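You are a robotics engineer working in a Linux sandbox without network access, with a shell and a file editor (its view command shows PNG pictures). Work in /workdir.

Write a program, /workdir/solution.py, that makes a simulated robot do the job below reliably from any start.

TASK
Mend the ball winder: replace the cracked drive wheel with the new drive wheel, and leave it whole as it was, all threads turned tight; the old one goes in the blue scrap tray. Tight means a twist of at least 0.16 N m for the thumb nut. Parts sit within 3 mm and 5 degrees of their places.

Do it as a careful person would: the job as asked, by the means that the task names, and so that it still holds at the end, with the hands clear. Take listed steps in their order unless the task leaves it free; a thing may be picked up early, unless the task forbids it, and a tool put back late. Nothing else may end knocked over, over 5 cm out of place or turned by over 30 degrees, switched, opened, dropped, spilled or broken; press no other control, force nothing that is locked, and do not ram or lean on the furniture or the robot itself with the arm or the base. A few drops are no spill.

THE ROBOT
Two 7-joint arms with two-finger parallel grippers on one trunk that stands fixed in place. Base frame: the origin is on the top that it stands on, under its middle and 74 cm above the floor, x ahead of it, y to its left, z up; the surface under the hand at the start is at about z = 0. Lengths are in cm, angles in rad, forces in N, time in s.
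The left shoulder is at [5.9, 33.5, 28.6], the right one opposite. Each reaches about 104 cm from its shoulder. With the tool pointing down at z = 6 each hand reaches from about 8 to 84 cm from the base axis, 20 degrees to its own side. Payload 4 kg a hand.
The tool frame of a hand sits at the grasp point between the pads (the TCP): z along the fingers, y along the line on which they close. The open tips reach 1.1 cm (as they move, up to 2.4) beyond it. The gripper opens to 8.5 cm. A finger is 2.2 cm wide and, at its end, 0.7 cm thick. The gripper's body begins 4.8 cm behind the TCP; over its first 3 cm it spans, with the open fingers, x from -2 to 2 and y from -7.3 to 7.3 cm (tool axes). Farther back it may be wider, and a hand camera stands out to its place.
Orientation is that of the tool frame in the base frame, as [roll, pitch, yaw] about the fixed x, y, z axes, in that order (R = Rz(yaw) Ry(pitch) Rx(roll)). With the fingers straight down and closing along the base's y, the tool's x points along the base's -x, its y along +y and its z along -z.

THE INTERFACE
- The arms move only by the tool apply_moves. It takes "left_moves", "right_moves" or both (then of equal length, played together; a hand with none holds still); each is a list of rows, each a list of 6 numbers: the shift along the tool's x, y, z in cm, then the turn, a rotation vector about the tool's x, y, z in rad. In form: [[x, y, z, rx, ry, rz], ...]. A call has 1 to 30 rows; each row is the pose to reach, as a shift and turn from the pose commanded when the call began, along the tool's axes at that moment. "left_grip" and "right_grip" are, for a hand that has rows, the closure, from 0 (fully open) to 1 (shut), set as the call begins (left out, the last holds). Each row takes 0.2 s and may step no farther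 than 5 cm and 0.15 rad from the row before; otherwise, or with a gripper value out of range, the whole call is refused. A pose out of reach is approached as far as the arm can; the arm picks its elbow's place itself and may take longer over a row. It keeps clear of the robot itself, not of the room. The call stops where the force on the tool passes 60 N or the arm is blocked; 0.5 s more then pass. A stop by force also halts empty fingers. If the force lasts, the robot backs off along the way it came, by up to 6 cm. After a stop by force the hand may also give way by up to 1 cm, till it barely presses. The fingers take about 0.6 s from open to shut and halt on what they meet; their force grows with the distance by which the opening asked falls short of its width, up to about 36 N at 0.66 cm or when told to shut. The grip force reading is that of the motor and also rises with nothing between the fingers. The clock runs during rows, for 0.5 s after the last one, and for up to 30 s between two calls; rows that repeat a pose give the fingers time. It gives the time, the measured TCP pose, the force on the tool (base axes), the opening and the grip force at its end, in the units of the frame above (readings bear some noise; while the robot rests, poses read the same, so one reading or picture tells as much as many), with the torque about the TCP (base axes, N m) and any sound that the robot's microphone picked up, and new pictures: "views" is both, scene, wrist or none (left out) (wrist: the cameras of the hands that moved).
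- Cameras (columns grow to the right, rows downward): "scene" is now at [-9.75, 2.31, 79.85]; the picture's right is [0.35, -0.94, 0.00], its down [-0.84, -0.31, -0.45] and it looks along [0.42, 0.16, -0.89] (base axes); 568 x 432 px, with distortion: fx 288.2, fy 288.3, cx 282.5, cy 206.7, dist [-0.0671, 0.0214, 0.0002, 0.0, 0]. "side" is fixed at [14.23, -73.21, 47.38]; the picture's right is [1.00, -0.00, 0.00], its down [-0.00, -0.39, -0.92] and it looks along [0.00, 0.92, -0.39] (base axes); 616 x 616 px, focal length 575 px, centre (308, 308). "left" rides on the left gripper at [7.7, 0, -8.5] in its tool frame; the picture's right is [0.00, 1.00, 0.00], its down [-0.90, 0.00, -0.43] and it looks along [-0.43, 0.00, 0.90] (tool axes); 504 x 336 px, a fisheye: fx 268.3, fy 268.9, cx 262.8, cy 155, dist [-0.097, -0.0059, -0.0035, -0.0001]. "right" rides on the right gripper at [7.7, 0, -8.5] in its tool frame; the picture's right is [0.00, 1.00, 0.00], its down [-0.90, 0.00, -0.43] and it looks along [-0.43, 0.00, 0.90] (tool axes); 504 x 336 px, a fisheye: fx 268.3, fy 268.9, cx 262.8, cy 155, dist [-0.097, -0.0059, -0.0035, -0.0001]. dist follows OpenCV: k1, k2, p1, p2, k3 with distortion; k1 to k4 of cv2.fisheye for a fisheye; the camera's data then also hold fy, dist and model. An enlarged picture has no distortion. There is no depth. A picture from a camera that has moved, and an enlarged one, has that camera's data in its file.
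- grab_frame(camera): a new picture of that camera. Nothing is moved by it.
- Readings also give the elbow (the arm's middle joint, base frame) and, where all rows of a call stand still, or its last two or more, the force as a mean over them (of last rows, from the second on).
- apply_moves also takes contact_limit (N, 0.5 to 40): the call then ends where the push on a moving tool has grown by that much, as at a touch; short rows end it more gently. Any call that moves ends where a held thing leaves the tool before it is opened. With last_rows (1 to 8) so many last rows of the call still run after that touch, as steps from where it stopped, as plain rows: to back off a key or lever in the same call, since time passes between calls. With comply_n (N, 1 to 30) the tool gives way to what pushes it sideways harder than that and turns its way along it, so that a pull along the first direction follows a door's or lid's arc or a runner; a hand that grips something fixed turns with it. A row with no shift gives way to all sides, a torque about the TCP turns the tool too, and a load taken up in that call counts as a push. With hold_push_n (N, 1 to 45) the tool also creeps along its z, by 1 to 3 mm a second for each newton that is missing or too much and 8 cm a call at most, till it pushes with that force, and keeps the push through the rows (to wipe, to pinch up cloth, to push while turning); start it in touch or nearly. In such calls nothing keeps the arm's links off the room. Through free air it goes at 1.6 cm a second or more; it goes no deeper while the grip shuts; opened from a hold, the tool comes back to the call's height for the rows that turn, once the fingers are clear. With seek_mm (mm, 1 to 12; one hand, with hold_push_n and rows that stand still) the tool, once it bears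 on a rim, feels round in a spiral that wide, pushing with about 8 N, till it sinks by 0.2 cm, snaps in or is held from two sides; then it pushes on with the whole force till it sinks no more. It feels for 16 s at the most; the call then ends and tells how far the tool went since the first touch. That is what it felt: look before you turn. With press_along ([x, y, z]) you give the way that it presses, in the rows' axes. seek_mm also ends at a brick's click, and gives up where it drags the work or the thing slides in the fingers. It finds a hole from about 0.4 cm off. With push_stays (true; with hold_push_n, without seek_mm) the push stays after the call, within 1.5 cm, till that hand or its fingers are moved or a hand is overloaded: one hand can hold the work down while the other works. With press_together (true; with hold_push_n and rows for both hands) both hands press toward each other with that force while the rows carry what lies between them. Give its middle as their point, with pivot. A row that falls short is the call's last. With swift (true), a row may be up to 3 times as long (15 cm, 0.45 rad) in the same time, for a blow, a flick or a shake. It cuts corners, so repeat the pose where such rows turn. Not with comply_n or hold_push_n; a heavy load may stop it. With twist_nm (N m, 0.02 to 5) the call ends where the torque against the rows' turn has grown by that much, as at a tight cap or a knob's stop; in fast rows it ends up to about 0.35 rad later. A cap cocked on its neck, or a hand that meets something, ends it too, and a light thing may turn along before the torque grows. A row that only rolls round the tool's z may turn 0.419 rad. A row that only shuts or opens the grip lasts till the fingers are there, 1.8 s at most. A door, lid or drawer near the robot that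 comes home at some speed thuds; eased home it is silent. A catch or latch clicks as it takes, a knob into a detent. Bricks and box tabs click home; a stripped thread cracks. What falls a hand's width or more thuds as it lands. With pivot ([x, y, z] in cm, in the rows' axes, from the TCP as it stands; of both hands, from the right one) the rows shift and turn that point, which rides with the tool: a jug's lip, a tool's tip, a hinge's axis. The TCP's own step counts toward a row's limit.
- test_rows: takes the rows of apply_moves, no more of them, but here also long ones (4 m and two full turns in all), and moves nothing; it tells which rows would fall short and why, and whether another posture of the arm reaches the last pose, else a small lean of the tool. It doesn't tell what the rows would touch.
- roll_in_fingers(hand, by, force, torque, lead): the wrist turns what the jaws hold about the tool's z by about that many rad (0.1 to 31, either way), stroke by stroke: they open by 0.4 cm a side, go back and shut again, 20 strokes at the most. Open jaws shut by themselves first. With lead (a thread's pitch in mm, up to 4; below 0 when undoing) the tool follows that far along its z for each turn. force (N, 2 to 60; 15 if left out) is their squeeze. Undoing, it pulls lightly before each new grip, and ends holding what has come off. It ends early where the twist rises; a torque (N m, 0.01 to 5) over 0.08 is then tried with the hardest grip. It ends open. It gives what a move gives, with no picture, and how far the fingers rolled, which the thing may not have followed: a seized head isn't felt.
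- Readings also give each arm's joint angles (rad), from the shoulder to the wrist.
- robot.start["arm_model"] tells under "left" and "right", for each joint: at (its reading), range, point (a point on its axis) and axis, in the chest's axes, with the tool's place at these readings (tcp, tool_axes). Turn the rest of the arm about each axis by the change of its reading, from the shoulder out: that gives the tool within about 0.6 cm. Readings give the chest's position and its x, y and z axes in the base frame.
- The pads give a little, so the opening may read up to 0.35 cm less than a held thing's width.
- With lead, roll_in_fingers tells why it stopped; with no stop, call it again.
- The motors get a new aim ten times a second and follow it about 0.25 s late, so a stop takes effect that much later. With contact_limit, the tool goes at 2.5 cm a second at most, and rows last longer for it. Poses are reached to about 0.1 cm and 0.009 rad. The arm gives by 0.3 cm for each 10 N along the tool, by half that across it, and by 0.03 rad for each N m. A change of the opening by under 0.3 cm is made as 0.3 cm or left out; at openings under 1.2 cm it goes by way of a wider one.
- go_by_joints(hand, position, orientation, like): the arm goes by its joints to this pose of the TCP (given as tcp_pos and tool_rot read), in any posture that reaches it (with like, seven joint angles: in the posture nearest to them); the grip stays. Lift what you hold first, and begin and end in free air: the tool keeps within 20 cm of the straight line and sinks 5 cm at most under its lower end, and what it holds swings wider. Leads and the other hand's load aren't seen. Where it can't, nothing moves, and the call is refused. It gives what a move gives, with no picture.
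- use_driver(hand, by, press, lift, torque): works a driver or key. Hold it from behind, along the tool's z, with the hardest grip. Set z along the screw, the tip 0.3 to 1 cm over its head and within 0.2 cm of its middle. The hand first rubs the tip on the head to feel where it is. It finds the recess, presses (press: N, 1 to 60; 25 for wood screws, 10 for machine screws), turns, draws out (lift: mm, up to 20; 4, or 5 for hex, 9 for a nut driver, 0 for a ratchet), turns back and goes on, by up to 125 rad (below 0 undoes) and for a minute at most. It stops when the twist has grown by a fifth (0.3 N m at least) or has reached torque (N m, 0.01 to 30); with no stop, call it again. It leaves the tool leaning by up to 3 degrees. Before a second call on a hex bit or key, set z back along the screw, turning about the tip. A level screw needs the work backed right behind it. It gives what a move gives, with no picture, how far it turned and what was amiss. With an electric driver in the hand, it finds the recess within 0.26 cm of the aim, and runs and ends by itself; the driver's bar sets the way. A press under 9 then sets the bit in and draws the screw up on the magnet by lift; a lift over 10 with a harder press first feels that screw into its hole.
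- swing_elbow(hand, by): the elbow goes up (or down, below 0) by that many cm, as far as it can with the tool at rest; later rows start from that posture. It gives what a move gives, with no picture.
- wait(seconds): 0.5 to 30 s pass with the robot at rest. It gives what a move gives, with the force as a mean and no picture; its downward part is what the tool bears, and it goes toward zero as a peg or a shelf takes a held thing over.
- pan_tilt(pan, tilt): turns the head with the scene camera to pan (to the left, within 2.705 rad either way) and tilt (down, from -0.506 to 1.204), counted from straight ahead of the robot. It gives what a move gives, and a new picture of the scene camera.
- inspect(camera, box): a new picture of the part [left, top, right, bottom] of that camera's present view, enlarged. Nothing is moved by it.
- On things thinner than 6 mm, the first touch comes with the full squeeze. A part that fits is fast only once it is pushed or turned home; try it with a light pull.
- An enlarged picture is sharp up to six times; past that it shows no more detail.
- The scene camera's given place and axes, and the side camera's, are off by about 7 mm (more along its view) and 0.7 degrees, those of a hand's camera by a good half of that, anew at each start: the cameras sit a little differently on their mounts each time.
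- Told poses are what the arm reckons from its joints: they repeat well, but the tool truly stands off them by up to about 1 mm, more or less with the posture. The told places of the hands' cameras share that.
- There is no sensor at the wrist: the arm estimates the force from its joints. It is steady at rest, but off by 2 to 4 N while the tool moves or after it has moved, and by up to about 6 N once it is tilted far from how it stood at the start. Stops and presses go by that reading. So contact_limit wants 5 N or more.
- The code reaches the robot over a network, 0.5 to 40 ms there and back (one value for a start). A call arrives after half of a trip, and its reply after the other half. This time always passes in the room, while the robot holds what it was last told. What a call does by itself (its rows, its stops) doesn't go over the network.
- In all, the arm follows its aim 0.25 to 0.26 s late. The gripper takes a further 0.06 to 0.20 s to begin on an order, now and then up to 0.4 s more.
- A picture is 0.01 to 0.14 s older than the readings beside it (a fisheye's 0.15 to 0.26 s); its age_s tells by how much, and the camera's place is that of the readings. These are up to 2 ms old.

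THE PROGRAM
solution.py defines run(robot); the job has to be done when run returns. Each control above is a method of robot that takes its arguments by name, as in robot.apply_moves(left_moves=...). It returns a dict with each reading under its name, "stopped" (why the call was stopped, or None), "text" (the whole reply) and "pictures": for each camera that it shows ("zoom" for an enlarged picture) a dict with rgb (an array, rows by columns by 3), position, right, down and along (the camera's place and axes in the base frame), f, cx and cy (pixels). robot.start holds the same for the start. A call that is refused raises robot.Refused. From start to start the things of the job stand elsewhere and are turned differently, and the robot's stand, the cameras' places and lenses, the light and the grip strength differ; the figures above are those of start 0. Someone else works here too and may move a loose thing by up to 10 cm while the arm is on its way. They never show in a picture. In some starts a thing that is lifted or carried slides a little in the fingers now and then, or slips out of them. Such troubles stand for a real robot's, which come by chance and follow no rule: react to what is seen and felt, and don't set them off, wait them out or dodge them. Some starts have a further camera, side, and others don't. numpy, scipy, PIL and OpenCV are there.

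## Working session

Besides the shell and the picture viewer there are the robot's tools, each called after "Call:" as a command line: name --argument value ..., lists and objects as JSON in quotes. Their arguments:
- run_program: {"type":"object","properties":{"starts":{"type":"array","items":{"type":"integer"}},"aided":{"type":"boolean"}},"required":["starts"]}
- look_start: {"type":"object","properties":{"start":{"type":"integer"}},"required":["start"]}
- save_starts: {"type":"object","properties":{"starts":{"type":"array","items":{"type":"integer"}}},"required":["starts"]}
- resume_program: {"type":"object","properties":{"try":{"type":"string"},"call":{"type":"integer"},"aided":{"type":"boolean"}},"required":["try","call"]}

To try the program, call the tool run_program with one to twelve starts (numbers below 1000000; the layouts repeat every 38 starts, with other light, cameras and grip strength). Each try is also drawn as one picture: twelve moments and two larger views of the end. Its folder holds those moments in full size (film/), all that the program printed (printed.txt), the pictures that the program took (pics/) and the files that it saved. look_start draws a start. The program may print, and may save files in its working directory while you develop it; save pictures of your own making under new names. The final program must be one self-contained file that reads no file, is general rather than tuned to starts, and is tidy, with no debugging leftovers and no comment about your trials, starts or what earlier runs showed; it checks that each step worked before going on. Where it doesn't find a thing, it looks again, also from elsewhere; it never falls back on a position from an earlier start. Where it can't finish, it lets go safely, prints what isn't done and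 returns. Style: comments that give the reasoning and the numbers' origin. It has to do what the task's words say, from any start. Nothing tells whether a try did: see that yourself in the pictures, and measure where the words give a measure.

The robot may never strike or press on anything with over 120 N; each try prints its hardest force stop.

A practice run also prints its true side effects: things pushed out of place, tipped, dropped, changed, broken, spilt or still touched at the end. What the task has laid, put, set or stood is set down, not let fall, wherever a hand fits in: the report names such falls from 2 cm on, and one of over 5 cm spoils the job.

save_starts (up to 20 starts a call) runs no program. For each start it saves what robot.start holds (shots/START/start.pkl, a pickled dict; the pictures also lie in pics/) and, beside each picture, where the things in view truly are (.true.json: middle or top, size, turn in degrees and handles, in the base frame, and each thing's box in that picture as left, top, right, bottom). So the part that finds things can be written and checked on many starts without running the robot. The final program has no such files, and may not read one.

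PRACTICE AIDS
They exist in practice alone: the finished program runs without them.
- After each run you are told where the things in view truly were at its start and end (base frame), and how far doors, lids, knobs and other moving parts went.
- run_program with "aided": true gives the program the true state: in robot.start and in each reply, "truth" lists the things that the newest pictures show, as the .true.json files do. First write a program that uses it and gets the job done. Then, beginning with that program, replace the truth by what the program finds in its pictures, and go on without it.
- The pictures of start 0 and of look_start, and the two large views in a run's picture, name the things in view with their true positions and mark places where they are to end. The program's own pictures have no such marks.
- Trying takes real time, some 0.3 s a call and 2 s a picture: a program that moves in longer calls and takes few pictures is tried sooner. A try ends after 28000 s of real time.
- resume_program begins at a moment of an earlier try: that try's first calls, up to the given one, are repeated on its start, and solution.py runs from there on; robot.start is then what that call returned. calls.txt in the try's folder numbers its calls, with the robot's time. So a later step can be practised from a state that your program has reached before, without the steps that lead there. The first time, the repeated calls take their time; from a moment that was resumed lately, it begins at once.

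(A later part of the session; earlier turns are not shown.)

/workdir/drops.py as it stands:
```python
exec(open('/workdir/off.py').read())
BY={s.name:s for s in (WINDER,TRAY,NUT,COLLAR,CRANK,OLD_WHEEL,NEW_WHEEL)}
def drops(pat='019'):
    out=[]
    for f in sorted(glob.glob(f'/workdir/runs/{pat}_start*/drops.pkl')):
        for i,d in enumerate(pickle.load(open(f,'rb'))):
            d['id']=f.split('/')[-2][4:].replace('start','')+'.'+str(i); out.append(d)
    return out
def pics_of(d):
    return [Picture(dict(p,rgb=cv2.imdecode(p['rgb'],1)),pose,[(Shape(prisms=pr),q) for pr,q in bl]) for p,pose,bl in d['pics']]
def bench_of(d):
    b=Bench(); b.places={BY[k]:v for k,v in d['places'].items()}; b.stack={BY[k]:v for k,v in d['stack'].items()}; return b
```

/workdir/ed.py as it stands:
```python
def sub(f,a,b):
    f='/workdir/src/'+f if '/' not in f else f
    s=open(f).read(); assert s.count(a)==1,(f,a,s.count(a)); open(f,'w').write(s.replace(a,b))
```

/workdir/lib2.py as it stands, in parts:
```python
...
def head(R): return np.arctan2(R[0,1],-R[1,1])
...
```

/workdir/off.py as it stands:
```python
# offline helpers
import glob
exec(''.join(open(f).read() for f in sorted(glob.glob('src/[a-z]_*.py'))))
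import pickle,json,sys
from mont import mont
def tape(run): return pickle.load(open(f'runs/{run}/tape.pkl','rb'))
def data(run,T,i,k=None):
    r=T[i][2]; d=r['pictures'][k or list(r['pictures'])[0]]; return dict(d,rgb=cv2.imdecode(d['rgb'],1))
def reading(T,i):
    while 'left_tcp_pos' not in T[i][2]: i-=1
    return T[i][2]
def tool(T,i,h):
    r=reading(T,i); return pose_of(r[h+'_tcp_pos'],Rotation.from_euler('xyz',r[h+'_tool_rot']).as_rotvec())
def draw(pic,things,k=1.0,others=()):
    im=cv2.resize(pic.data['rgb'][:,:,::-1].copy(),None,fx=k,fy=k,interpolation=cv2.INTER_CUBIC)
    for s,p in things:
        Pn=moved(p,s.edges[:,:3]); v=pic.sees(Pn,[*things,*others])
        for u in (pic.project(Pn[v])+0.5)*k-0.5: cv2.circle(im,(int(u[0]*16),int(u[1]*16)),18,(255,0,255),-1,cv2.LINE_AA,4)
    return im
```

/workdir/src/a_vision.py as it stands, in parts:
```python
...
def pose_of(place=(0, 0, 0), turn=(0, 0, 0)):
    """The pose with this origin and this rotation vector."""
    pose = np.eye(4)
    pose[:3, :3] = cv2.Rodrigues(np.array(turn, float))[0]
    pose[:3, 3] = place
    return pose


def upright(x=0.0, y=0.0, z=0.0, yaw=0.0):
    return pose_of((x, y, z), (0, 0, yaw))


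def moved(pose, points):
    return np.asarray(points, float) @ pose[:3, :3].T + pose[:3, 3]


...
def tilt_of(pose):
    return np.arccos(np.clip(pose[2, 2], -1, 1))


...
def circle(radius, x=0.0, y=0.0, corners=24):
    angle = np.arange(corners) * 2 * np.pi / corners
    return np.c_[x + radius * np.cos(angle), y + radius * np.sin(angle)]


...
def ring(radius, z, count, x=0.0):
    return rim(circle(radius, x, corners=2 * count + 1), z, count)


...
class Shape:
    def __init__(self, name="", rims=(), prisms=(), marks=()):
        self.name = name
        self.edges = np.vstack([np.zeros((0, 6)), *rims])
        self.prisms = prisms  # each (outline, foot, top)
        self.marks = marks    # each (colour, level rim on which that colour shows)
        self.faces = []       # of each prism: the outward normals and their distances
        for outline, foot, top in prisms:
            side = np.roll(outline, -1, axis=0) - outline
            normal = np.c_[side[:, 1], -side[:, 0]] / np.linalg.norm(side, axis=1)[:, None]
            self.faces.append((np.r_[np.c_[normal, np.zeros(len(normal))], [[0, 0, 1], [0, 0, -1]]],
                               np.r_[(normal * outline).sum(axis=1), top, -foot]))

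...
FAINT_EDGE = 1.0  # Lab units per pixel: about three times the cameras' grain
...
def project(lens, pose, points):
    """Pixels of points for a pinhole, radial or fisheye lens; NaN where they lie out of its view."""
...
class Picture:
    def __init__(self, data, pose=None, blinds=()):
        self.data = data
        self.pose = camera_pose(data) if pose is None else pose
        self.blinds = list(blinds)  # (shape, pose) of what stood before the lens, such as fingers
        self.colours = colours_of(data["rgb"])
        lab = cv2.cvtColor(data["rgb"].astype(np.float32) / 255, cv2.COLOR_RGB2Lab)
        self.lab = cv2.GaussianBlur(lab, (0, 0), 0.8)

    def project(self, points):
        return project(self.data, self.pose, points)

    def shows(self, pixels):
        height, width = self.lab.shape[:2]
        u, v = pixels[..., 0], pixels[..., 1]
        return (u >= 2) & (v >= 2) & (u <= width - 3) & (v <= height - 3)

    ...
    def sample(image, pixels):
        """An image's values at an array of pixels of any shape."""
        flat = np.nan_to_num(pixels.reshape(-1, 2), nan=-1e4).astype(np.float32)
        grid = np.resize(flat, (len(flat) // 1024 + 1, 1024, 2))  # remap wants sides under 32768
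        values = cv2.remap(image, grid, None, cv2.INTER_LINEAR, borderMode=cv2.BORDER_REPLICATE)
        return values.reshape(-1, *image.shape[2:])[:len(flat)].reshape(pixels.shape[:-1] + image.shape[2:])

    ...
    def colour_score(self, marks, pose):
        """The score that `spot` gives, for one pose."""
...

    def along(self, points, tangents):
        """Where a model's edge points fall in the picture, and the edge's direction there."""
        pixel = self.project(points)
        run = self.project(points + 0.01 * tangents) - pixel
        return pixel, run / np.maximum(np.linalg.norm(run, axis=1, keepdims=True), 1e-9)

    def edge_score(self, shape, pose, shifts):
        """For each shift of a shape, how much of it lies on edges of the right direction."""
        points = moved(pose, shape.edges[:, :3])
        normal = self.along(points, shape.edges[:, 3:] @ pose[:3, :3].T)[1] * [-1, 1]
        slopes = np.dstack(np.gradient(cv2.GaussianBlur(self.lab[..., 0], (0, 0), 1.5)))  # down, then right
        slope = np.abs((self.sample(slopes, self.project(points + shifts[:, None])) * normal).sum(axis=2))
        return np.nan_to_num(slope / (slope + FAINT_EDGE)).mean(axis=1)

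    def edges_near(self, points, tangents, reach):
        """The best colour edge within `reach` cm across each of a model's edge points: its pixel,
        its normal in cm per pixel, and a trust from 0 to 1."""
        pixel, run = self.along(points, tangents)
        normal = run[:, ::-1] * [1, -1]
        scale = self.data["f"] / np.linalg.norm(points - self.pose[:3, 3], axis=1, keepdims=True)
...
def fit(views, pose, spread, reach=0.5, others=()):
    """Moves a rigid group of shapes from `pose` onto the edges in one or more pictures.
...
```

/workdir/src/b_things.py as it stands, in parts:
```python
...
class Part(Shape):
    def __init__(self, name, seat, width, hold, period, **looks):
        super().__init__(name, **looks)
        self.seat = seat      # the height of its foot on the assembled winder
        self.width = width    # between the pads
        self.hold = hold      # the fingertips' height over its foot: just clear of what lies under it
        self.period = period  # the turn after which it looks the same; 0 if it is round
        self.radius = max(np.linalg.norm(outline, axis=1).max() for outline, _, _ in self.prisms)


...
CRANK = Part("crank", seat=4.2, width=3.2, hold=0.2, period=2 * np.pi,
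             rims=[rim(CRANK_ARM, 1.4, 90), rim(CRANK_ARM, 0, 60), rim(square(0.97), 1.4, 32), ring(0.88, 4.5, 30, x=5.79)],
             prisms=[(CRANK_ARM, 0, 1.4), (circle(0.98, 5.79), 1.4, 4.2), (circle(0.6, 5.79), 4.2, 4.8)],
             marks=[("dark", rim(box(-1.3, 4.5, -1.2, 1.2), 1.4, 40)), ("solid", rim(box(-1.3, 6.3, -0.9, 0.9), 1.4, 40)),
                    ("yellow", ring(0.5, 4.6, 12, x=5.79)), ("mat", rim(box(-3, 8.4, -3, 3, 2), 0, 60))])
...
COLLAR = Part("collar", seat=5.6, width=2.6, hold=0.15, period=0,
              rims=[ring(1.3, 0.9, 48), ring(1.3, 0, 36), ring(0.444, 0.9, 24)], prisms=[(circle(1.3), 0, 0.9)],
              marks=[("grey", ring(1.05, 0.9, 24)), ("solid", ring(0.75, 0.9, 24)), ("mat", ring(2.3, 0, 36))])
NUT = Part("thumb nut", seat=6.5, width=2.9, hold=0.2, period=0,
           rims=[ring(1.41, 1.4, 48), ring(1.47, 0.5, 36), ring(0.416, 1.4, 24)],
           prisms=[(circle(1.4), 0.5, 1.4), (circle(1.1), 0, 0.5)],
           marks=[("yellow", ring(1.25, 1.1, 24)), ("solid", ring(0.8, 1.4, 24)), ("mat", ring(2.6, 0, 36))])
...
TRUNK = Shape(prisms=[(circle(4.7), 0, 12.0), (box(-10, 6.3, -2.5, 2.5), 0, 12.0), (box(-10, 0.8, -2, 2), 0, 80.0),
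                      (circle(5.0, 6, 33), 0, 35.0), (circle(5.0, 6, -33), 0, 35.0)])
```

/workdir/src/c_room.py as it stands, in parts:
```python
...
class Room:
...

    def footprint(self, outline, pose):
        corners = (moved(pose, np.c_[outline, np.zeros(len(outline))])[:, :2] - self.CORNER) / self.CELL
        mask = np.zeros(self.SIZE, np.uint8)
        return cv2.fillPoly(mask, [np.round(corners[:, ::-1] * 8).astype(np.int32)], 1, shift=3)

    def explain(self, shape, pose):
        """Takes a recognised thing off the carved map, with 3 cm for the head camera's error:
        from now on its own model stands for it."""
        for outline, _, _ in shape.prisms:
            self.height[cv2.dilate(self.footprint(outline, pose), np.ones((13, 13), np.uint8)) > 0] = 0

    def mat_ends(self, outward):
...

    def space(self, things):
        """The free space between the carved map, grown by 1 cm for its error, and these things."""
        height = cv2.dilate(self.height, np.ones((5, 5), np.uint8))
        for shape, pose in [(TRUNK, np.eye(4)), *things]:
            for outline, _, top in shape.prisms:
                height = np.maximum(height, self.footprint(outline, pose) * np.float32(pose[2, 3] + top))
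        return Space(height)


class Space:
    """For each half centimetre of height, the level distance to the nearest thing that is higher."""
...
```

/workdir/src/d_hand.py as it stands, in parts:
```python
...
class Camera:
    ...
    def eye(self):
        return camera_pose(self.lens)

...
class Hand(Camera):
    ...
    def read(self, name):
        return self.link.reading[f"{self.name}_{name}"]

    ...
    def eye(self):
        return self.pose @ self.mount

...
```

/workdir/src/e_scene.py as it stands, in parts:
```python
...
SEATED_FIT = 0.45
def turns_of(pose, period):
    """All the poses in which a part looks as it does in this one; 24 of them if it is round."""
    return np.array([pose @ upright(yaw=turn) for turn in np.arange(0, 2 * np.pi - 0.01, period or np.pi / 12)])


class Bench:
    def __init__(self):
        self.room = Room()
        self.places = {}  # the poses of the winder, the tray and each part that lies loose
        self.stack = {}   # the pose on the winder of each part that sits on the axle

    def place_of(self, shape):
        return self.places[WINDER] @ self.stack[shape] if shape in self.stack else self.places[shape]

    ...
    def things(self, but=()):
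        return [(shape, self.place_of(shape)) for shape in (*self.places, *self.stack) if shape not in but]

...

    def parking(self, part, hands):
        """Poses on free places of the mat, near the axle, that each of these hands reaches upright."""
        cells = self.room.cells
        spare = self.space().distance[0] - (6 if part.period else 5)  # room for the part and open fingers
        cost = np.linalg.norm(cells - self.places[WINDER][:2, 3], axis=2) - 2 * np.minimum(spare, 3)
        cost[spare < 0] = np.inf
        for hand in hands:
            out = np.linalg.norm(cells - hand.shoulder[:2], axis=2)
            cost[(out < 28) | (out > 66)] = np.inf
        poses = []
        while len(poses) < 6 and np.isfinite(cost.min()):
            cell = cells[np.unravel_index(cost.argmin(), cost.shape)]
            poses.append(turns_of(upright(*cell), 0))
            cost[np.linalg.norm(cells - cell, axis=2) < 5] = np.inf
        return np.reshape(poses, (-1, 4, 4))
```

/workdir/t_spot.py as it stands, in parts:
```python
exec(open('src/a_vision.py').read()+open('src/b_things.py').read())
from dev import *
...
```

View /workdir/v/d.png

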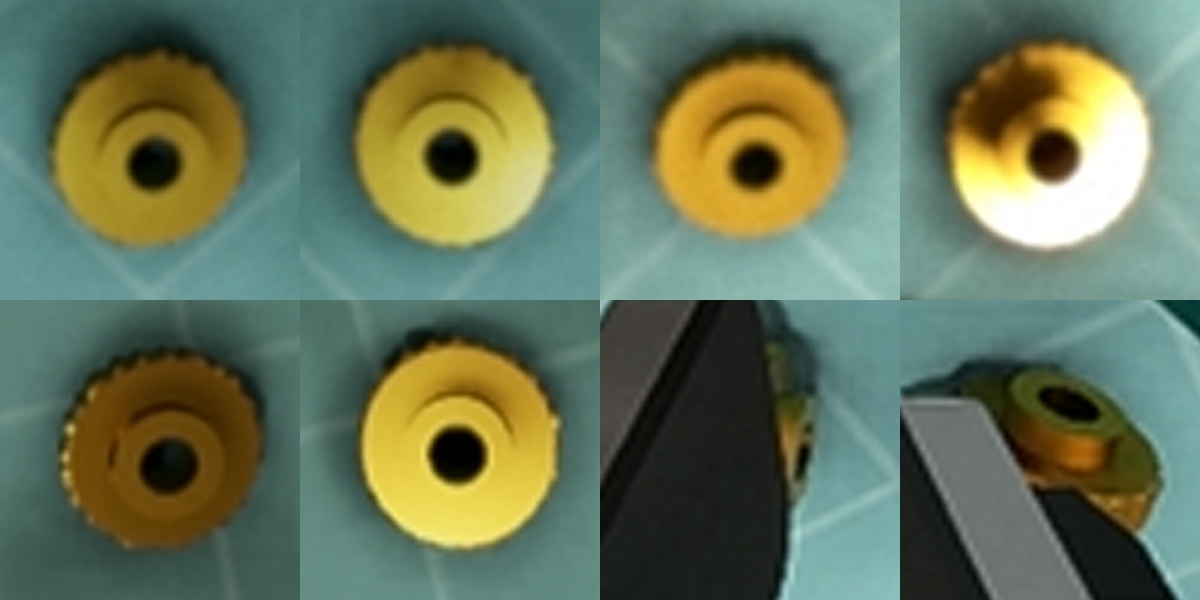

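```bash
cd /workdir; python3 - <<'E'
from ed import sub
s=open('src/a_vision.py').read()
s+='''

def sweep(pictures, shape, turns, near, radius, room_for, count):
    """The poses within `radius` of `near`, at any height and in any of these turns, at which a
    shape's own colours and edges show best in all the pictures. `room_for` tells at which points
    no known thing stands."""
    cell = 0.25 if shape.radius < 2 else 0.4
    pad, span, levels = int(shape.radius / cell) + 7, int(radius / cell), int(10 / cell)
    grid = np.moveaxis(np.mgrid[-span - pad:span + pad + 1, -span - pad:span + pad + 1, -pad:levels + pad], 0, -1) * cell
    grid[..., :2] += near[:2, 3]
    marks = [mark for mark in shape.marks if mark[0] != "mat"] + [("edge", shape.edges[::2])]
    free = room_for(grid)
    pixels = [picture.project(grid[free]) for picture in pictures]
    volumes = {}
    for colour, _ in marks:
        volumes[colour] = np.zeros(free.shape, np.float32)
        volumes[colour][free] = np.min([np.where(picture.shows(at), picture.sample(picture.colours[colour], at), 0.3)
                                        for picture, at in zip(pictures, pixels)], axis=0)
    found = []
    for turn in turns:
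        score = np.ones((2 * span + 1, 2 * span + 1, levels), np.float32)
        for colour, points in marks:
            cells = np.round(moved(turn, points[:, :3]) / cell).astype(int) + pad
            shown = sum(volumes[colour][i:i + 2 * span + 1, j:j + 2 * span + 1, k:k + levels] for i, j, k in cells)
            score *= (shown / len(points)) ** (1 / len(marks))
        for _ in range(3):
            peak = np.array(np.unravel_index(score.argmax(), score.shape))
            found.append((float(score.max()), upright(*grid[tuple(peak + pad)]) @ turn))
            score[tuple(slice(max(i - 5, 0), i + 6) for i in peak[:2])] = 0
    return sorted(found, key=lambda result: -result[0])[:count]
'''
open('src/a_vision.py','w').write(s)
sub('a_vision.py','''        self.lab = cv2.GaussianBlur(lab, (0, 0), 0.8)
''','''        self.lab = cv2.GaussianBlur(lab, (0, 0), 0.8)
        slope = cv2.dilate(np.linalg.norm(np.dstack(np.gradient(self.lab, axis=(0, 1))), axis=2), np.ones((3, 3), np.uint8))
        self.colours["edge"] = slope ** 2 / (slope ** 2 + (4 * FAINT_EDGE) ** 2)  # stronger than the mat's grid
''')
sub('b_things.py','''rims=[ring(1.41, 1.4, 48), ring(1.47, 0.5, 36), ring(0.416, 1.4, 24)],
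           prisms=[(circle(1.4), 0.5, 1.4), (circle(1.1), 0, 0.5)],''','''rims=[ring(1.41, 1.4, 48), ring(1.47, 0.5, 36), ring(0.416, 1.4, 24), ring(0.78, 0, 20), ring(0.416, 0, 24)],
           prisms=[(circle(1.4), 0.5, 1.4), (circle(0.78), 0, 0.5)],''')
sub('c_room.py','''    def space(self, things):
        """The free space between the carved map, grown by 1 cm for its error, and these things."""
        height = cv2.dilate(self.height, np.ones((5, 5), np.uint8))
        for shape, pose in [(TRUNK, np.eye(4)), *things]:
            for outline, _, top in shape.prisms:
                height = np.maximum(height, self.footprint(outline, pose) * np.float32(pose[2, 3] + top))
        return Space(height)
''','''    def tops(self, things):
        """How high these things and the robot's trunk stand on each cell."""
        height = np.zeros(self.SIZE, np.float32)
        for shape, pose in [(TRUNK, np.eye(4)), *things]:
            for outline, foot, top in shape.prisms:
                corners = moved(pose, np.vstack([np.c_[outline, np.full(len(outline), z)] for z in (foot, top)]))
                height = np.maximum(height, self.footprint(corners) * np.float32(corners[:, 2].max()))
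        return height

    def room_for(self, things):
        """A test of whether points lie clear of the mat and of these things, within 3 mm."""
        height = cv2.erode(self.tops(things), np.ones((3, 3), np.uint8))

        def test(points):
            cell = np.clip((points[..., :2] - self.CORNER) / self.CELL + 0.5, 0, np.array(self.SIZE) - 1).astype(int)
            return points[..., 2] > height[cell[..., 0], cell[..., 1]] + np.where(height[cell[..., 0], cell[..., 1]] > 0, 0.1, -0.3)
        return test

    def space(self, things, floor=0.0):
        """The free space between the carved map, grown by 1 cm for its error, and these things;
        what is no higher than `floor` is left out."""
        height = np.maximum(cv2.dilate(self.height, np.ones((5, 5), np.uint8)), self.tops(things))
        return Space(np.where(height > floor, height, 0))
''')
sub('c_room.py','''    def footprint(self, outline, pose):
        corners = (moved(pose, np.c_[outline, np.zeros(len(outline))])[:, :2] - self.CORNER) / self.CELL
        mask = np.zeros(self.SIZE, np.uint8)
        return cv2.fillPoly(mask, [np.round(corners[:, ::-1] * 8).astype(np.int32)], 1, shift=3)
''','''    def footprint(self, corners):
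        cells = np.round((corners[:, :2] - self.CORNER)[:, ::-1] / self.CELL * 8).astype(np.int32)
        return cv2.fillConvexPoly(np.zeros(self.SIZE, np.uint8), cv2.convexHull(cells), 1, shift=3)
''')
sub('c_room.py','''        for outline, _, _ in shape.prisms:
            self.height[cv2.dilate(self.footprint(outline, pose), np.ones((13, 13), np.uint8)) > 0] = 0
''','''        for corners in shape.corners:
            self.height[cv2.dilate(self.footprint(moved(pose, corners)), np.ones((13, 13), np.uint8)) > 0] = 0
''')
sub('c_room.py','''            for outline, foot, top in shape.prisms:
                corners = moved(pose, np.vstack([np.c_[outline, np.full(len(outline), z)] for z in (foot, top)]))
''','''            for corners in shape.corners:
                corners = moved(pose, corners)
''')
sub('a_vision.py','''        self.faces = []       # of each prism: the outward normals and their distances
        for outline, foot, top in prisms:
''','''        self.corners = []     # of each prism
        self.faces = []       # of each prism: the outward normals and their distances
        for outline, foot, top in prisms:
            self.corners.append(np.vstack([np.c_[outline, np.full(len(outline), z)] for z in (foot, top)]))
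''')
sub('e_scene.py','''    def parking(self, part, hands):''','''    def fallen(self, pictures, part, near, radius):
        """The pose of a part that may lie in any way within `radius` of `near`, from pictures taken
        from two sides; or None."""
        others = self.things(but=[part])
        best, best_merit = None, 0
        for score, start in sweep(pictures, part, resting_turns(part), near, radius, self.room.room_for(others), 12):
            pose, share = fit([(picture, [(part, np.eye(4))]) for picture in pictures], start, [0.4] * 3 + [0.2] * 3,
                              0.3 if part.radius < 2 else 0.7, others)
            colour = min(picture.colour_score(part.own_marks, pose) for picture in pictures)
            if DEBUG: say('   cand', round(score, 2), P(start), P(pose), round(share, 2), round(colour, 2))
            if share > SEATED_FIT and colour > 0.6 and share + colour / 2 > best_merit:
                best, best_merit = pose, share + colour / 2
        say('fallen', part.name, P(best), round(best_merit, 2), true_of(part))
        return best

    def parking(self, part, hands):''')
sub('e_scene.py','''class Bench:''','''def resting_turns(part):
    """The ways in which a part comes to rest: upright; a small one on its side; the nut on its head."""
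    turns = list(turns_of(np.eye(4), np.pi / 16 if part is CRANK else 2 * np.pi))
    if part in (NUT, COLLAR, CRANK):
        for side in (1, -1) if part is CRANK else (1,):
            step = np.pi / 16 if part is CRANK else np.pi / 6
            turns += [turn @ pose_of(turn=(side * np.pi / 2, 0, 0)) for turn in turns_of(np.eye(4), step)]
    return turns + [pose_of(turn=(np.pi, 0, 0))] * (part is NUT)


DEBUG = False
class Bench:''')
sub('b_things.py','''        self.radius = max(''','''        self.own_marks = [mark for mark in self.marks if mark[0] != "mat"]
        self.radius = max(''')
sub('a_vision.py','''marks = [mark for mark in shape.marks if mark[0] != "mat"] + [("edge", shape.edges[::2])]''','''marks = [*shape.own_marks, ("edge", shape.edges[::2])]''')
E
cat > t_fall.py <<'E'
exec(open('/workdir/drops.py').read())
import time
from multiprocessing import Pool
def P(p): return '(%.1f %.1f %.1f | %.0f tilt %.0f)'%(*p[:3,3],np.degrees(np.arctan2(p[1,0],p[0,0])),np.degrees(tilt_of(p))) if p is not None else 'None'
def true_of(p): return ''
OUT=[]
def say(*a): OUT.append(' '.join(map(str,a)))
def one(d):
    OUT.clear(); part=BY[d['part']]; b=bench_of(d); pics=pics_of(d); t0=time.time()
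    r=b.fallen(pics,part,d['near'],16); t=d['truth']; msg=''
    if t:
        msg='true %s %s'%(t['centre'],t['tilt'])
        if r is not None:
            c=moved(r,{NUT:(0,0,.7),COLLAR:(0,0,.45),CRANK:(2.65,0,2.4)}.get(part,(0,0,1.4))); e=np.linalg.norm(c-t['centre']); dt=abs(np.degrees(tilt_of(r))-t['tilt'])
            if part is COLLAR: dt=min(dt,180-dt)
            msg+=' err %.2f %.0f %s'%(e,dt,'BAD' if e>0.5 or dt>10 else '')
        else: msg+=' MISS'
    return d['id'],'\n'.join(OUT),msg,round(time.time()-t0,1),r
if __name__=='__main__':
    pat=sys.argv[1]; D=drops(pat)
    if len(sys.argv)>2: D=[d for d in D if d['id'] in sys.argv[2:]]; DEBUG=True
    cv2.setNumThreads(1)
    with Pool(4) as p: R=p.map(one,D,1)
    for r in R: print(*r[:4])
    pickle.dump({r[0]:r[4] for r in R},open('/tmp/fallen.pkl','wb'))
E
nproc; OMP_NUM_THREADS=1 python3 t_fall.py 019
```

```text
2
38.0 fallen thumb nut (18.6 0.8 1.3 | 10 tilt 179) 1.23   2.5
38.1 fallen collar (19.1 -7.6 -0.0 | 4 tilt 2) 1.04   2.5
38.2 fallen crank (33.9 -1.2 -0.1 | -30 tilt 0) 1.16   4.8
38.3 fallen cracked wheel (30.1 2.3 1.1 | 1 tilt 7) 0.98   0.5
38.4 fallen new wheel (33.1 -6.1 0.8 | -7 tilt 9) 1.16   0.6
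39.0 fallen thumb nut (27.6 -6.3 0.1 | 1 tilt 9) 1.02  true [27.4, -6.3, 0.7] 0 err 0.12 9  2.7
39.1 fallen thumb nut (33.6 6.1 1.8 | 7 tilt 178) 1.01  true [33.8, 6.4, 0.7] 180 err 0.56 2 BAD 2.6
39.2 fallen collar (24.6 -5.4 0.1 | -7 tilt 3) 1.32  true [24.6, -5.3, 0.5] 180 err 0.12 3  2.2
39.3 fallen collar (18.1 -3.2 4.2 | 1 tilt 2) 1.37  true [18.2, -3.2, 4.7] 180 err 0.10 2  2.2
41.0 fallen thumb nut (17.9 0.3 -0.0 | -6 tilt 5) 1.16  true [17.8, 0.4, 0.7] 0 err 0.09 5  2.4
41.1 fallen thumb nut None 0  true [20.6, 12.3, 0.7] 180 MISS 2.7
41.2 fallen collar (23.9 4.3 4.1 | -0 tilt 1) 1.41  true [23.9, 4.3, 4.7] 0 err 0.15 1  2.4
42.0 fallen thumb nut None 0  true [28.4, -9.5, 0.7] 180 MISS 2.6
42.1 fallen collar (25.6 -4.9 4.2 | 3 tilt 5) 1.15  true [25.7, -4.9, 4.7] 0 err 0.05 5  2.0
46.0 fallen thumb nut None 0  true [25.8, -8.6, 0.7] 180 MISS 2.9
46.1 fallen collar None 0  true [1.5, -17.7, 0.5] 0 MISS 2.3
46.2 fallen collar None 0  true [8.8, -14.0, 0.5] 0 MISS 2.2
46.3 fallen crank (29.8 2.5 -0.1 | -20 tilt 1) 0.92  true [32.3, 1.5, 2.4] 0 err 0.08 1  4.9
47.0 fallen thumb nut None 0  true [12.5, 14.8, 0.7] 180 MISS 2.5
47.1 fallen collar (29.3 6.3 4.1 | 3 tilt 1) 1.42  true [29.3, 6.3, 4.7] 0 err 0.13 1  2.3
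48.0 fallen thumb nut None 0  true [25.3, -4.6, 1.4] 90 MISS 2.9
48.1 fallen collar None 0  true [20.5, -28.8, 1.2] 90 MISS 2.4
48.2 fallen crank (28.8 -4.5 1.7 | -67 tilt 91) 1.11  true [32.1, -6.0, 1.5] 90 err 0.15 1  5.3
48.3 fallen cracked wheel None 0   0.4
48.4 fallen new wheel (26.3 -29.4 0.8 | -4 tilt 12) 1.42   0.7
49.0 fallen thumb nut (25.5 -3.7 6.1 | -90 tilt 84) 0.96  true [23.3, -7.1, 4.9] 0 err 3.90 84 BAD 2.7
50.0 fallen thumb nut None 0  true [41.9, -42.5, 0.7] 0 MISS 2.8
50.1 fallen thumb nut (37.1 -41.1 -0.2 | -6 tilt 8) 1.02  true [37.2, -41.0, 0.7] 180 err 0.22 172 BAD 3.4
50.2 fallen collar (39.1 -10.3 -0.0 | -1 tilt 3) 1.06  true [38.9, -10.5, 0.5] 0 err 0.23 3  2.5
50.3 fallen collar (34.5 -10.8 0.1 | -2 tilt 2) 1.03  true [34.5, -10.5, 0.5] 180 err 0.29 2  2.4
50.4 fallen crank (21.8 -39.3 1.3 | -53 tilt 89) 1.0  true [25.5, -39.7, 1.5] 90 err 0.51 1 BAD 5.1
50.5 fallen cracked wheel None 0  true [36.5, -45.5, 2.1] 10 MISS 0.5
50.6 fallen new wheel None 0  true [30.3, -45.3, 2.6] 16 MISS 0.5
53.0 fallen thumb nut (29.5 -13.2 1.1 | 14 tilt 178) 1.21  true [29.5, -13.1, 0.7] 180 err 0.28 2  2.8
53.1 fallen collar (20.1 3.4 4.1 | -31 tilt 95) 1.01  true [23.3, -10.5, 1.2] 90 err 14.26 5 BAD 2.3
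53.2 fallen crank None 0  true [10.6, -14.5, 1.5] 90 MISS 5.1
54.0 fallen thumb nut (15.9 29.0 1.5 | -8 tilt 176) 0.92   2.5
54.1 fallen collar (22.6 19.8 -0.0 | 0 tilt 2) 1.23   2.3
54.2 fallen crank (19.5 13.8 0.0 | -66 tilt 1) 1.21   3.4
54.3 fallen cracked wheel None 0   0.5
54.4 fallen new wheel None 0   0.6
55.0 fallen thumb nut None 0  true [19.9, 21.2, 0.7] 0 MISS 1.3
```

```bash
cd /workdir; OMP_NUM_THREADS=1 python3 t_fall.py 019 42.0 47.0 48.1 50.5 53.2 | cut -c1-130 | awk '/^[0-9]/{n=0} {n++} n<=5 || /fallen/'
```

```text
42.0    cand 0.87 (29.8 -10.1 1.0 | -120 tilt 90) (30.0 -10.0 1.9 | -118 tilt 90) 0.24 0.89
   cand 0.87 (29.8 -9.3 1.0 | -90 tilt 90) (29.8 -9.4 0.8 | -91 tilt 90) 0.29 0.94
   cand 0.83 (28.1 -9.1 1.0 | 60 tilt 90) (27.9 -9.2 0.8 | 61 tilt 86) 0.23 0.95
   cand 0.83 (28.1 -9.3 1.0 | 90 tilt 90) (28.0 -9.5 0.5 | 93 tilt 84) 0.22 0.99
   cand 0.8 (29.3 -10.3 1.2 | -150 tilt 90) (29.2 -10.3 1.0 | -149 tilt 82) 0.27 0.79
fallen thumb nut None 0  true [28.4, -9.5, 0.7] 180 MISS 2.9
47.0    cand 0.75 (21.1 10.3 9.0 | 90 tilt 90) (21.2 10.3 8.8 | 95 tilt 85) 0.38 0.98
   cand 0.75 (22.1 10.8 5.8 | 60 tilt 90) (22.1 10.8 5.7 | 56 tilt 88) 0.23 1.0
   cand 0.74 (23.1 12.1 8.8 | -30 tilt 90) (23.1 12.1 8.7 | -33 tilt 86) 0.31 0.97
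   cand 0.74 (22.8 11.8 6.0 | 30 tilt 90) (22.8 11.7 6.1 | 34 tilt 86) 0.28 1.0
   cand 0.73 (22.8 10.6 8.0 | 180 tilt 90) (22.8 10.6 8.3 | -178 tilt 96) 0.33 1.0
fallen thumb nut None 0  true [12.5, 14.8, 0.7] 180 MISS 2.7
48.1    cand 0.85 (25.5 -15.6 6.8 | -120 tilt 90) (25.5 -15.6 6.8 | -118 tilt 91) 0.3 0.99
   cand 0.84 (25.7 -15.8 7.8 | -90 tilt 90) (25.7 -15.7 7.8 | -87 tilt 94) 0.31 0.99
   cand 0.84 (24.2 -15.8 7.8 | 60 tilt 90) (24.4 -16.0 8.0 | 64 tilt 99) 0.24 0.97
   cand 0.83 (24.5 -16.3 8.8 | 90 tilt 90) (24.5 -16.3 8.8 | 89 tilt 90) 0.27 0.98
   cand 0.83 (24.7 -16.3 6.8 | -150 tilt 90) (24.8 -16.3 6.8 | -151 tilt 91) 0.3 0.99
fallen collar None 0  true [20.5, -28.8, 1.2] 90 MISS 2.5
50.5    cand 0.88 (36.8 -45.4 1.2 | 0 tilt 0) (36.7 -45.4 0.7 | 7 tilt 4) 0.26 1.0
   cand 0.45 (37.2 -43.0 0.4 | 0 tilt 0) (37.4 -43.1 0.5 | 1 tilt 2) 0.18 0.66
   cand 0.43 (36.4 -47.8 0.0 | 0 tilt 0) (36.5 -47.4 -0.3 | 3 tilt 4) 0.12 0.71
fallen cracked wheel None 0  true [36.5, -45.5, 2.1] 10 MISS 0.6
53.2    cand 0.66 (21.0 1.2 5.6 | -169 tilt 90) (21.3 0.8 6.3 | -174 tilt 90) 0.15 0.9
   cand 0.65 (23.4 -2.4 5.2 | -124 tilt 90) (23.4 -2.6 6.0 | -122 tilt 98) 0.38 0.96
   cand 0.64 (21.4 0.0 5.6 | 180 tilt 90) (21.4 0.6 4.9 | -179 tilt 84) 0.16 0.91
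   cand 0.63 (21.0 -0.8 6.0 | 158 tilt 90) (21.0 -0.4 5.8 | 155 tilt 88) 0.14 0.91
   cand 0.63 (20.2 1.6 5.6 | -79 tilt 90) (20.1 1.6 5.5 | -80 tilt 93) 0.23 0.88
fallen crank None 0  true [10.6, -14.5, 1.5] 90 MISS 3.5
```

```bash
cd /workdir; python3 - <<'E'
from ed import sub
s=open('src/a_vision.py').read()
s=s[:s.index('\n\ndef sweep(')]+'''

def sweep(pictures, part, poses, count):
    """Of many poses in which a part may lie, those that suit all the pictures best. Each of them is
    then shaken about and the best variant kept, less and less widely, which also finds a tilt."""
    def merit(poses):
        return np.mean([picture.likeness(part, poses) for picture in pictures], axis=0)

    poses = np.vstack([batch[np.min([picture.colouring(part, batch) for picture in pictures], axis=0) > 0.45]
                       for batch in np.array_split(poses, len(poses) // 20000 + 1)])
    if not len(poses):
        return []
    score = np.concatenate([merit(batch) for batch in np.array_split(poses, len(poses) // 5000 + 1)])
    chance, found = np.random.default_rng(0), []
    while len(found) < count and score.max() > 0:
        pose = poses[score.argmax()]
        score[(np.linalg.norm(poses[:, :3, 3] - pose[:3, 3], axis=1) < part.radius / 2)
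              & (poses[:, :3, 2] @ pose[:3, 2] > 0.7)] = 0
        for width in np.geomspace(1, 0.15, 8):
            variants = np.tile(np.eye(4), (200, 1, 1))
            variants[1:, :3, 3] = chance.normal(0, width * (0.1 + part.radius / 15), (199, 3))
            variants[1:, :3, :3] = Rotation.from_rotvec(chance.normal(0, width * 0.12, (199, 3))).as_matrix()
            pose = (pose @ variants)[merit(pose @ variants).argmax()]
        found.append((merit(pose[None])[0], pose))
    return found
'''
open('src/a_vision.py','w').write(s)
sub('a_vision.py','''        slope = cv2.dilate(np.linalg.norm(np.dstack(np.gradient(self.lab, axis=(0, 1))), axis=2), np.ones((3, 3), np.uint8))
        self.colours["edge"] = slope ** 2 / (slope ** 2 + (4 * FAINT_EDGE) ** 2)  # stronger than the mat's grid
''','''        down, right = np.gradient(self.lab, axis=(0, 1))
        tensor = cv2.GaussianBlur(np.dstack([(down ** 2 - right ** 2).sum(axis=2), -2 * (down * right).sum(axis=2),
                                             (down ** 2 + right ** 2).sum(axis=2)]), (0, 0), 1.0)
        self.grain = tensor[..., :2] / (tensor[..., 2:] + (2 * FAINT_EDGE) ** 2)  # the edges' direction, doubled
''')
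sub('a_vision.py','''    def along(self, points, tangents):
        """Where a model's edge points fall in the picture, and the edge's direction there."""
        pixel = self.project(points)
        run = self.project(points + 0.01 * tangents) - pixel
        return pixel, run / np.maximum(np.linalg.norm(run, axis=1, keepdims=True), 1e-9)
''','''    def along(self, points, tangents):
        """Where a model's edge points fall in the picture, and the edge's direction there."""
        pixel = self.project(points)
        run = self.project(points + 0.01 * tangents) - pixel
        return pixel, run / np.maximum(np.linalg.norm(run, axis=-1, keepdims=True), 1e-9)

    def colouring(self, part, poses):
        """For each of many poses, how far a part's own colours show."""
        pixels = [(colour, self.project(moved(poses, points[::3, :3]))) for colour, points in part.own_marks]
        return np.min([np.where(self.shows(at), self.sample(self.colours[colour], at), 0.5).mean(axis=1)
                       for colour, at in pixels], axis=0)

    def likeness(self, part, poses):
        """The same with its edges. One that runs across counts against it, so that clutter cancels."""
        pixel, run = self.along(moved(poses, part.edges[::3, :3]), part.edges[::3, 3:] @ np.swapaxes(poses[:, :3, :3], 1, 2))
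        doubled = np.dstack([run[..., 0] ** 2 - run[..., 1] ** 2, 2 * run[..., 0] * run[..., 1]])
        agreement = np.where(self.shows(pixel), (self.sample(self.grain, pixel) * doubled).sum(axis=2), 0)
        return agreement.mean(axis=1) + 0.4 * self.colouring(part, poses)
''')
sub('a_vision.py','''    return np.asarray(points, float) @ pose[:3, :3].T + pose[:3, 3]
''','''    """Points in one pose, or in each of a stack of poses."""
    points = np.asarray(points, float) @ np.swapaxes(pose[..., :3, :3], -1, -2)
    return points + (pose[:3, 3] if pose.ndim == 2 else pose[:, None, :3, 3])
''')
s=open('src/c_room.py').read()
a=s.index('    def room_for'); b=s.index('    def space(')
s=s[:a]+'''    def rest_on(self, things, part, turns, places):
        """A part's poses at each of these places in each of these turns, lying on whatever is there.
        What bears less than a fifth of it, such as the axle, is no support."""
        tops, poses = self.tops(things), []
        body = np.vstack([points[::3, :3] for _, points in part.own_marks])
        for turn in turns:
            cell = (places[:, None] + moved(turn, body)[:, :2] - self.CORNER) / self.CELL + 0.5
            cell = np.clip(cell, 0, np.array(self.SIZE) - 1).astype(int)
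            ground = np.percentile(tops[cell[..., 0], cell[..., 1]], 80, axis=1, method="nearest")
            poses.append(np.tile(turn, (len(places), 1, 1)))
            poses[-1][:, :3, 3] = np.c_[places, ground - moved(turn, np.vstack(part.corners))[:, 2].min()]
        return np.vstack(poses)

'''+s[b:]
open('src/c_room.py','w').write(s)
s=open('src/e_scene.py').read()
a=s.index('    def fallen'); b=s.index('    def parking(')
s=s[:a]+'''    def fallen(self, pictures, part, near, radius):
        """The likely poses of a part that may lie in any way within `radius` of `near`, from pictures
        taken from two sides: best first, each with its share of edges."""
        others = self.things(but=[part])
        step = 0.1 + part.radius / 15
        places = np.mgrid[-radius:radius:step, -radius:radius:step].reshape(2, -1).T
        places = places[np.linalg.norm(places, axis=1) < radius] + near[:2, 3]
        found = []
        for merit, start in sweep(pictures, part, self.room.rest_on(others, part, resting_turns(part), places), 10):
            pose, share = fit([(picture, [(part, np.eye(4))]) for picture in pictures], start, [0.3] * 3 + [0.1] * 3, 0.2, others)
            if DEBUG: say('   cand', round(merit, 2), P(start), P(pose), round(share, 2))
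            found.append((merit + share, pose, share))
        found.sort(key=lambda result: -result[0])
        say('fallen', part.name, *[(round(float(m), 2), P(p), round(s, 2)) for m, p, s in found[:2]], true_of(part))
        return [result[1:] for result in found]

'''+s[b:]
open('src/e_scene.py','w').write(s)
sub('/workdir/t_fall.py',"r=b.fallen(pics,part,d['near'],16);","r=(b.fallen(pics,part,d['near'],16) or [[None]])[0][0];")
sub('/workdir/t_fall.py',"Pool(4)","Pool(2)")
E
OMP_NUM_THREADS=1 python3 t_fall.py 019 | cut -c1-200 | sed 's/fallen //; s/ tilt//g'
```

```text
38.0 thumb nut (1.86, '(18.6 0.8 1.3 | -18 179)', 0.72) (1.7, '(18.7 0.7 -0.6 | 10 8)', 0.57)   1.9
38.1 collar (1.67, '(19.0 -7.6 -0.0 | -8 3)', 0.56) (1.43, '(19.3 -7.1 0.8 | -22 108)', 0.37)   1.6
38.2 crank (1.61, '(33.9 -1.2 -0.1 | -30 0)', 0.71) (0.98, '(27.8 2.3 1.3 | 44 90)', 0.25)   2.2
38.3 cracked wheel (2.04, '(30.1 2.3 1.2 | -1 16)', 0.78) (2.04, '(30.1 2.3 1.2 | -2 16)', 0.77)   0.6
38.4 new wheel (1.94, '(33.1 -6.1 0.8 | -13 10)', 0.66) (1.9, '(33.1 -6.1 0.8 | 15 10)', 0.64)   0.2
39.0 thumb nut (1.59, '(27.6 -6.3 0.1 | 3 11)', 0.53) (1.51, '(27.3 -6.3 1.8 | -19 170)', 0.44)  true [27.4, -6.3, 0.7] 0 err 0.15 11 BAD 1.6
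39.1 thumb nut (1.52, '(33.6 6.1 1.7 | -10 177)', 0.54) (1.27, '(16.6 -5.9 5.5 | -143 63)', 0.39)  true [33.8, 6.4, 0.7] 180 err 0.45 3  1.6
39.2 collar (2.04, '(24.6 -5.4 0.2 | -22 2)', 0.82) (1.43, '(16.4 -15.0 2.8 | 61 94)', 0.4)  true [24.6, -5.3, 0.5] 180 err 0.13 2  1.8
39.3 collar (2.1, '(18.1 -3.2 4.2 | 0 4)', 0.87) (1.6, '(18.8 -5.9 4.9 | -132 82)', 0.49)  true [18.2, -3.2, 4.7] 180 err 0.10 4  1.9
41.0 thumb nut (1.8, '(17.9 0.1 -0.0 | 5 13)', 0.64) (1.67, '(17.9 0.5 1.5 | 8 165)', 0.52)  true [17.8, 0.4, 0.7] 0 err 0.13 13 BAD 1.8
41.1 thumb nut (1.6, '(20.6 12.3 1.4 | -5 175)', 0.62) (1.29, '(26.3 6.4 5.1 | -156 107)', 0.36)  true [20.6, 12.3, 0.7] 180 err 0.06 5  1.5
41.2 collar (2.18, '(23.9 4.3 4.1 | -14 2)', 0.94) (0.92, '(29.5 -10.7 1.2 | 118 89)', 0.0)  true [23.9, 4.3, 4.7] 0 err 0.15 2  1.4
42.0 thumb nut (1.62, '(28.4 -9.5 1.2 | 2 177)', 0.62) (1.52, '(28.3 -9.5 -0.6 | 17 7)', 0.53)  true [28.4, -9.5, 0.7] 180 err 0.21 3  1.5
42.1 collar (1.86, '(25.6 -4.8 4.3 | 1 6)', 0.64) (1.34, '(24.9 -8.4 4.4 | -146 91)', 0.34)  true [25.7, -4.9, 4.7] 0 err 0.05 6  1.4
46.0 thumb nut (1.55, '(25.8 -8.7 1.4 | 1 176)', 0.47) (1.5, '(25.8 -8.7 -0.0 | -9 2)', 0.45)  true [25.8, -8.6, 0.7] 180 err 0.09 4  1.8
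46.1 collar (1.65, '(1.3 -17.7 -0.1 | 20 11)', 0.42) (1.53, '(1.7 -17.9 0.6 | -104 137)', 0.36)  true [1.5, -17.7, 0.5] 0 err 0.22 11 BAD 1.5
46.2 collar (1.85, '(8.6 -13.8 0.1 | 22 18)', 0.54) (0.94, '(12.5 1.9 2.5 | -63 89)', 0.0)  true [8.8, -14.0, 0.5] 0 err 0.15 18 BAD 1.3
46.3 crank (1.44, '(29.8 2.5 -0.1 | -20 1)', 0.46) (1.35, '(20.2 -4.8 1.1 | -62 96)', 0.4)  true [32.3, 1.5, 2.4] 0 err 0.08 1  2.5
47.0 thumb nut (1.82, '(12.6 14.8 1.4 | 1 179)', 0.79) (1.82, '(12.6 14.9 -0.5 | -10 3)', 0.74)  true [12.5, 14.8, 0.7] 180 err 0.11 1  1.6
47.1 collar (2.12, '(29.3 6.3 4.1 | 3 2)', 0.91) (1.38, '(24.8 11.1 4.5 | -159 89)', 0.41)  true [29.3, 6.3, 4.7] 0 err 0.13 2  1.4
48.0 thumb nut (1.31, '(33.9 -19.9 5.6 | -48 110)', 0.47) (1.27, '(33.1 -18.8 5.0 | -43 110)', 0.42)  true [25.3, -4.6, 1.4] 90 err 18.15 20 BAD 1.5
48.1 collar (1.09, '(25.5 -16.7 3.2 | -6 23)', 0.28) (0.96, '(13.0 -16.6 1.1 | 140 88)', 0.0)  true [20.5, -28.8, 1.2] 90 err 13.25 67 BAD 1.5
48.2 crank (1.56, '(28.8 -4.5 1.7 | -67 91)', 0.67) (1.28, '(32.3 -13.8 3.1 | -42 81)', 0.44)  true [32.1, -6.0, 1.5] 90 err 0.16 1  2.2
48.3 cracked wheel (1.16, '(3.3 -18.2 1.3 | -7 8)', 0.35) (0.2, '(4.9 -26.4 35.0 | 0 0)', 0.0)   0.3
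48.4 new wheel (2.22, '(26.3 -29.4 0.8 | -0 12)', 0.91) (0.25, '(23.2 -17.3 13.0 | 3 5)', 0.0)   0.4
49.0 thumb nut (1.7, '(23.1 -7.2 4.2 | -15 7)', 0.71) (1.39, '(23.4 -7.1 5.9 | 7 168)', 0.43)  true [23.3, -7.1, 4.9] 0 err 0.15 7  1.7
50.0 thumb nut (1.48, '(42.0 -42.8 0.2 | 10 10)', 0.44) (1.44, '(42.1 -42.5 1.9 | 19 169)', 0.4)  true [41.9, -42.5, 0.7] 0 err 0.30 10  1.7
50.1 thumb nut (1.62, '(37.4 -41.3 -0.1 | -15 6)', 0.47) (1.61, '(37.3 -41.1 1.5 | -7 173)', 0.47)  true [37.2, -41.0, 0.7] 180 err 0.25 174 BAD 1.6
50.2 collar (1.69, '(39.0 -10.6 0.1 | -10 14)', 0.43) (0.84, '(33.9 -23.3 3.0 | 87 88)', 0.0)  true [38.9, -10.5, 0.5] 0 err 0.12 14 BAD 1.5
50.3 collar (1.57, '(34.5 -10.8 0.1 | -2 2)', 0.54) (1.31, '(34.7 -11.3 0.7 | -158 102)', 0.29)  true [34.5, -10.5, 0.5] 180 err 0.27 2  1.3
50.4 crank (1.31, '(37.2 -19.2 0.7 | -57 99)', 0.44) (1.22, '(41.6 -27.1 4.0 | 117 103)', 0.45)  true [25.5, -39.7, 1.5] 90 err 20.30 9 BAD 2.1
50.5 cracked wheel (1.89, '(36.7 -45.4 0.8 | 2 10)', 0.61) (1.89, '(36.7 -45.4 0.8 | 2 10)', 0.61)  true [36.5, -45.5, 2.1] 10 err 0.23 0  0.4
50.6 new wheel (1.98, '(30.7 -45.2 1.4 | -9 15)', 0.64)  true [30.3, -45.3, 2.6] 16 err 0.13 1  0.1
53.0 thumb nut (1.88, '(29.5 -13.2 1.2 | 8 179)', 0.69) (1.77, '(29.4 -13.0 -0.5 | -17 8)', 0.61)  true [29.5, -13.1, 0.7] 180 err 0.23 1  1.4
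53.1 collar (1.53, '(17.6 -6.2 7.2 | -121 80)', 0.59) (1.48, '(20.4 -5.2 5.2 | -106 82)', 0.5)  true [23.3, -10.5, 1.2] 90 err 9.75 10 BAD 1.5
53.2 crank (1.18, '(19.7 -9.6 2.6 | 62 98)', 0.38) (1.15, '(25.2 -0.6 2.7 | -122 99)', 0.34)  true [10.6, -14.5, 1.5] 90 err 11.79 8 BAD 2.5
54.0 thumb nut (1.56, '(15.9 29.0 1.5 | 2 174)', 0.52) (1.48, '(15.6 29.1 -0.2 | -11 13)', 0.47)   1.6
54.1 collar (1.94, '(22.5 19.7 -0.0 | 18 9)', 0.65) (0.87, '(30.8 16.6 7.0 | 123 92)', 0.0)   1.3
54.2 crank (1.79, '(19.5 13.8 0.0 | -66 1)', 0.79) (1.28, '(24.3 23.2 2.8 | -74 96)', 0.43)   2.1
54.3 cracked wheel (2.06, '(32.2 14.9 1.4 | 12 17)', 0.79) (2.06, '(32.2 14.9 1.4 | -8 18)', 0.78)   0.5
54.4 new wheel (1.9, '(26.2 18.7 1.6 | -5 20)', 0.76) (0.22, '(23.4 34.0 13.9 | -3 14)', 0.0)   0.2
55.0 thumb nut (1.5, '(19.8 21.5 -0.0 | 5 12)', 0.41) (1.38, '(19.9 21.1 1.6 | 28 163)', 0.3)  true [19.9, 21.2, 0.7] 0 err 0.17 12 BAD 1.6
```

```bash
cd /workdir; python3 - <<'E'
exec(open('/workdir/drops.py').read())
D={d['id']:d for d in drops()}; ims=[[],[],[],[]]
for k in ('48.1','53.1','50.4','53.2'):
    d=D[k]; t=d['truth']
    for i,p in enumerate(pics_of(d)):
        c=np.array(t['centre'],float); u=p.project(c); s=p.data['f']/np.linalg.norm(c-p.pose[:3,3]); h=(7 if 'crank' in d['part'] else 3)*s
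        M=np.array([[110/h,0,110-u[0]*110/h],[0,110/h,110-u[1]*110/h]]); print(k,u.round(),np.linalg.norm(c[:2]-d['near'][:2,3]).round(1))
        ims[i].append(cv2.warpAffine(p.data['rgb'][:,:,::-1].copy(),M,(220,220),flags=cv2.INTER_CUBIC))
        C=np.dstack([p.colours[c] for c in (('dark','solid','yellow') if 'crank' in d['part'] else ('grey','solid','dark'))])
        ims[i+2].append(cv2.warpAffine((C*255).astype(np.uint8),M,(220,220)))
cv2.imwrite('v/d.png',np.vstack([np.hstack(ims[0]+ims[2]),np.hstack(ims[1]+ims[3])]))
E
```

```text
48.1 [379. 204.] 8.9
48.1 [290. 339.] 8.9
53.1 [363. 198.] 8.4
53.1 [199. 126.] 8.4
50.4 [423. 229.] 12.8
50.4 [252. 364.] 12.8
53.2 [257. 173.] 5.0
53.2 [321. 250.] 5.0
```

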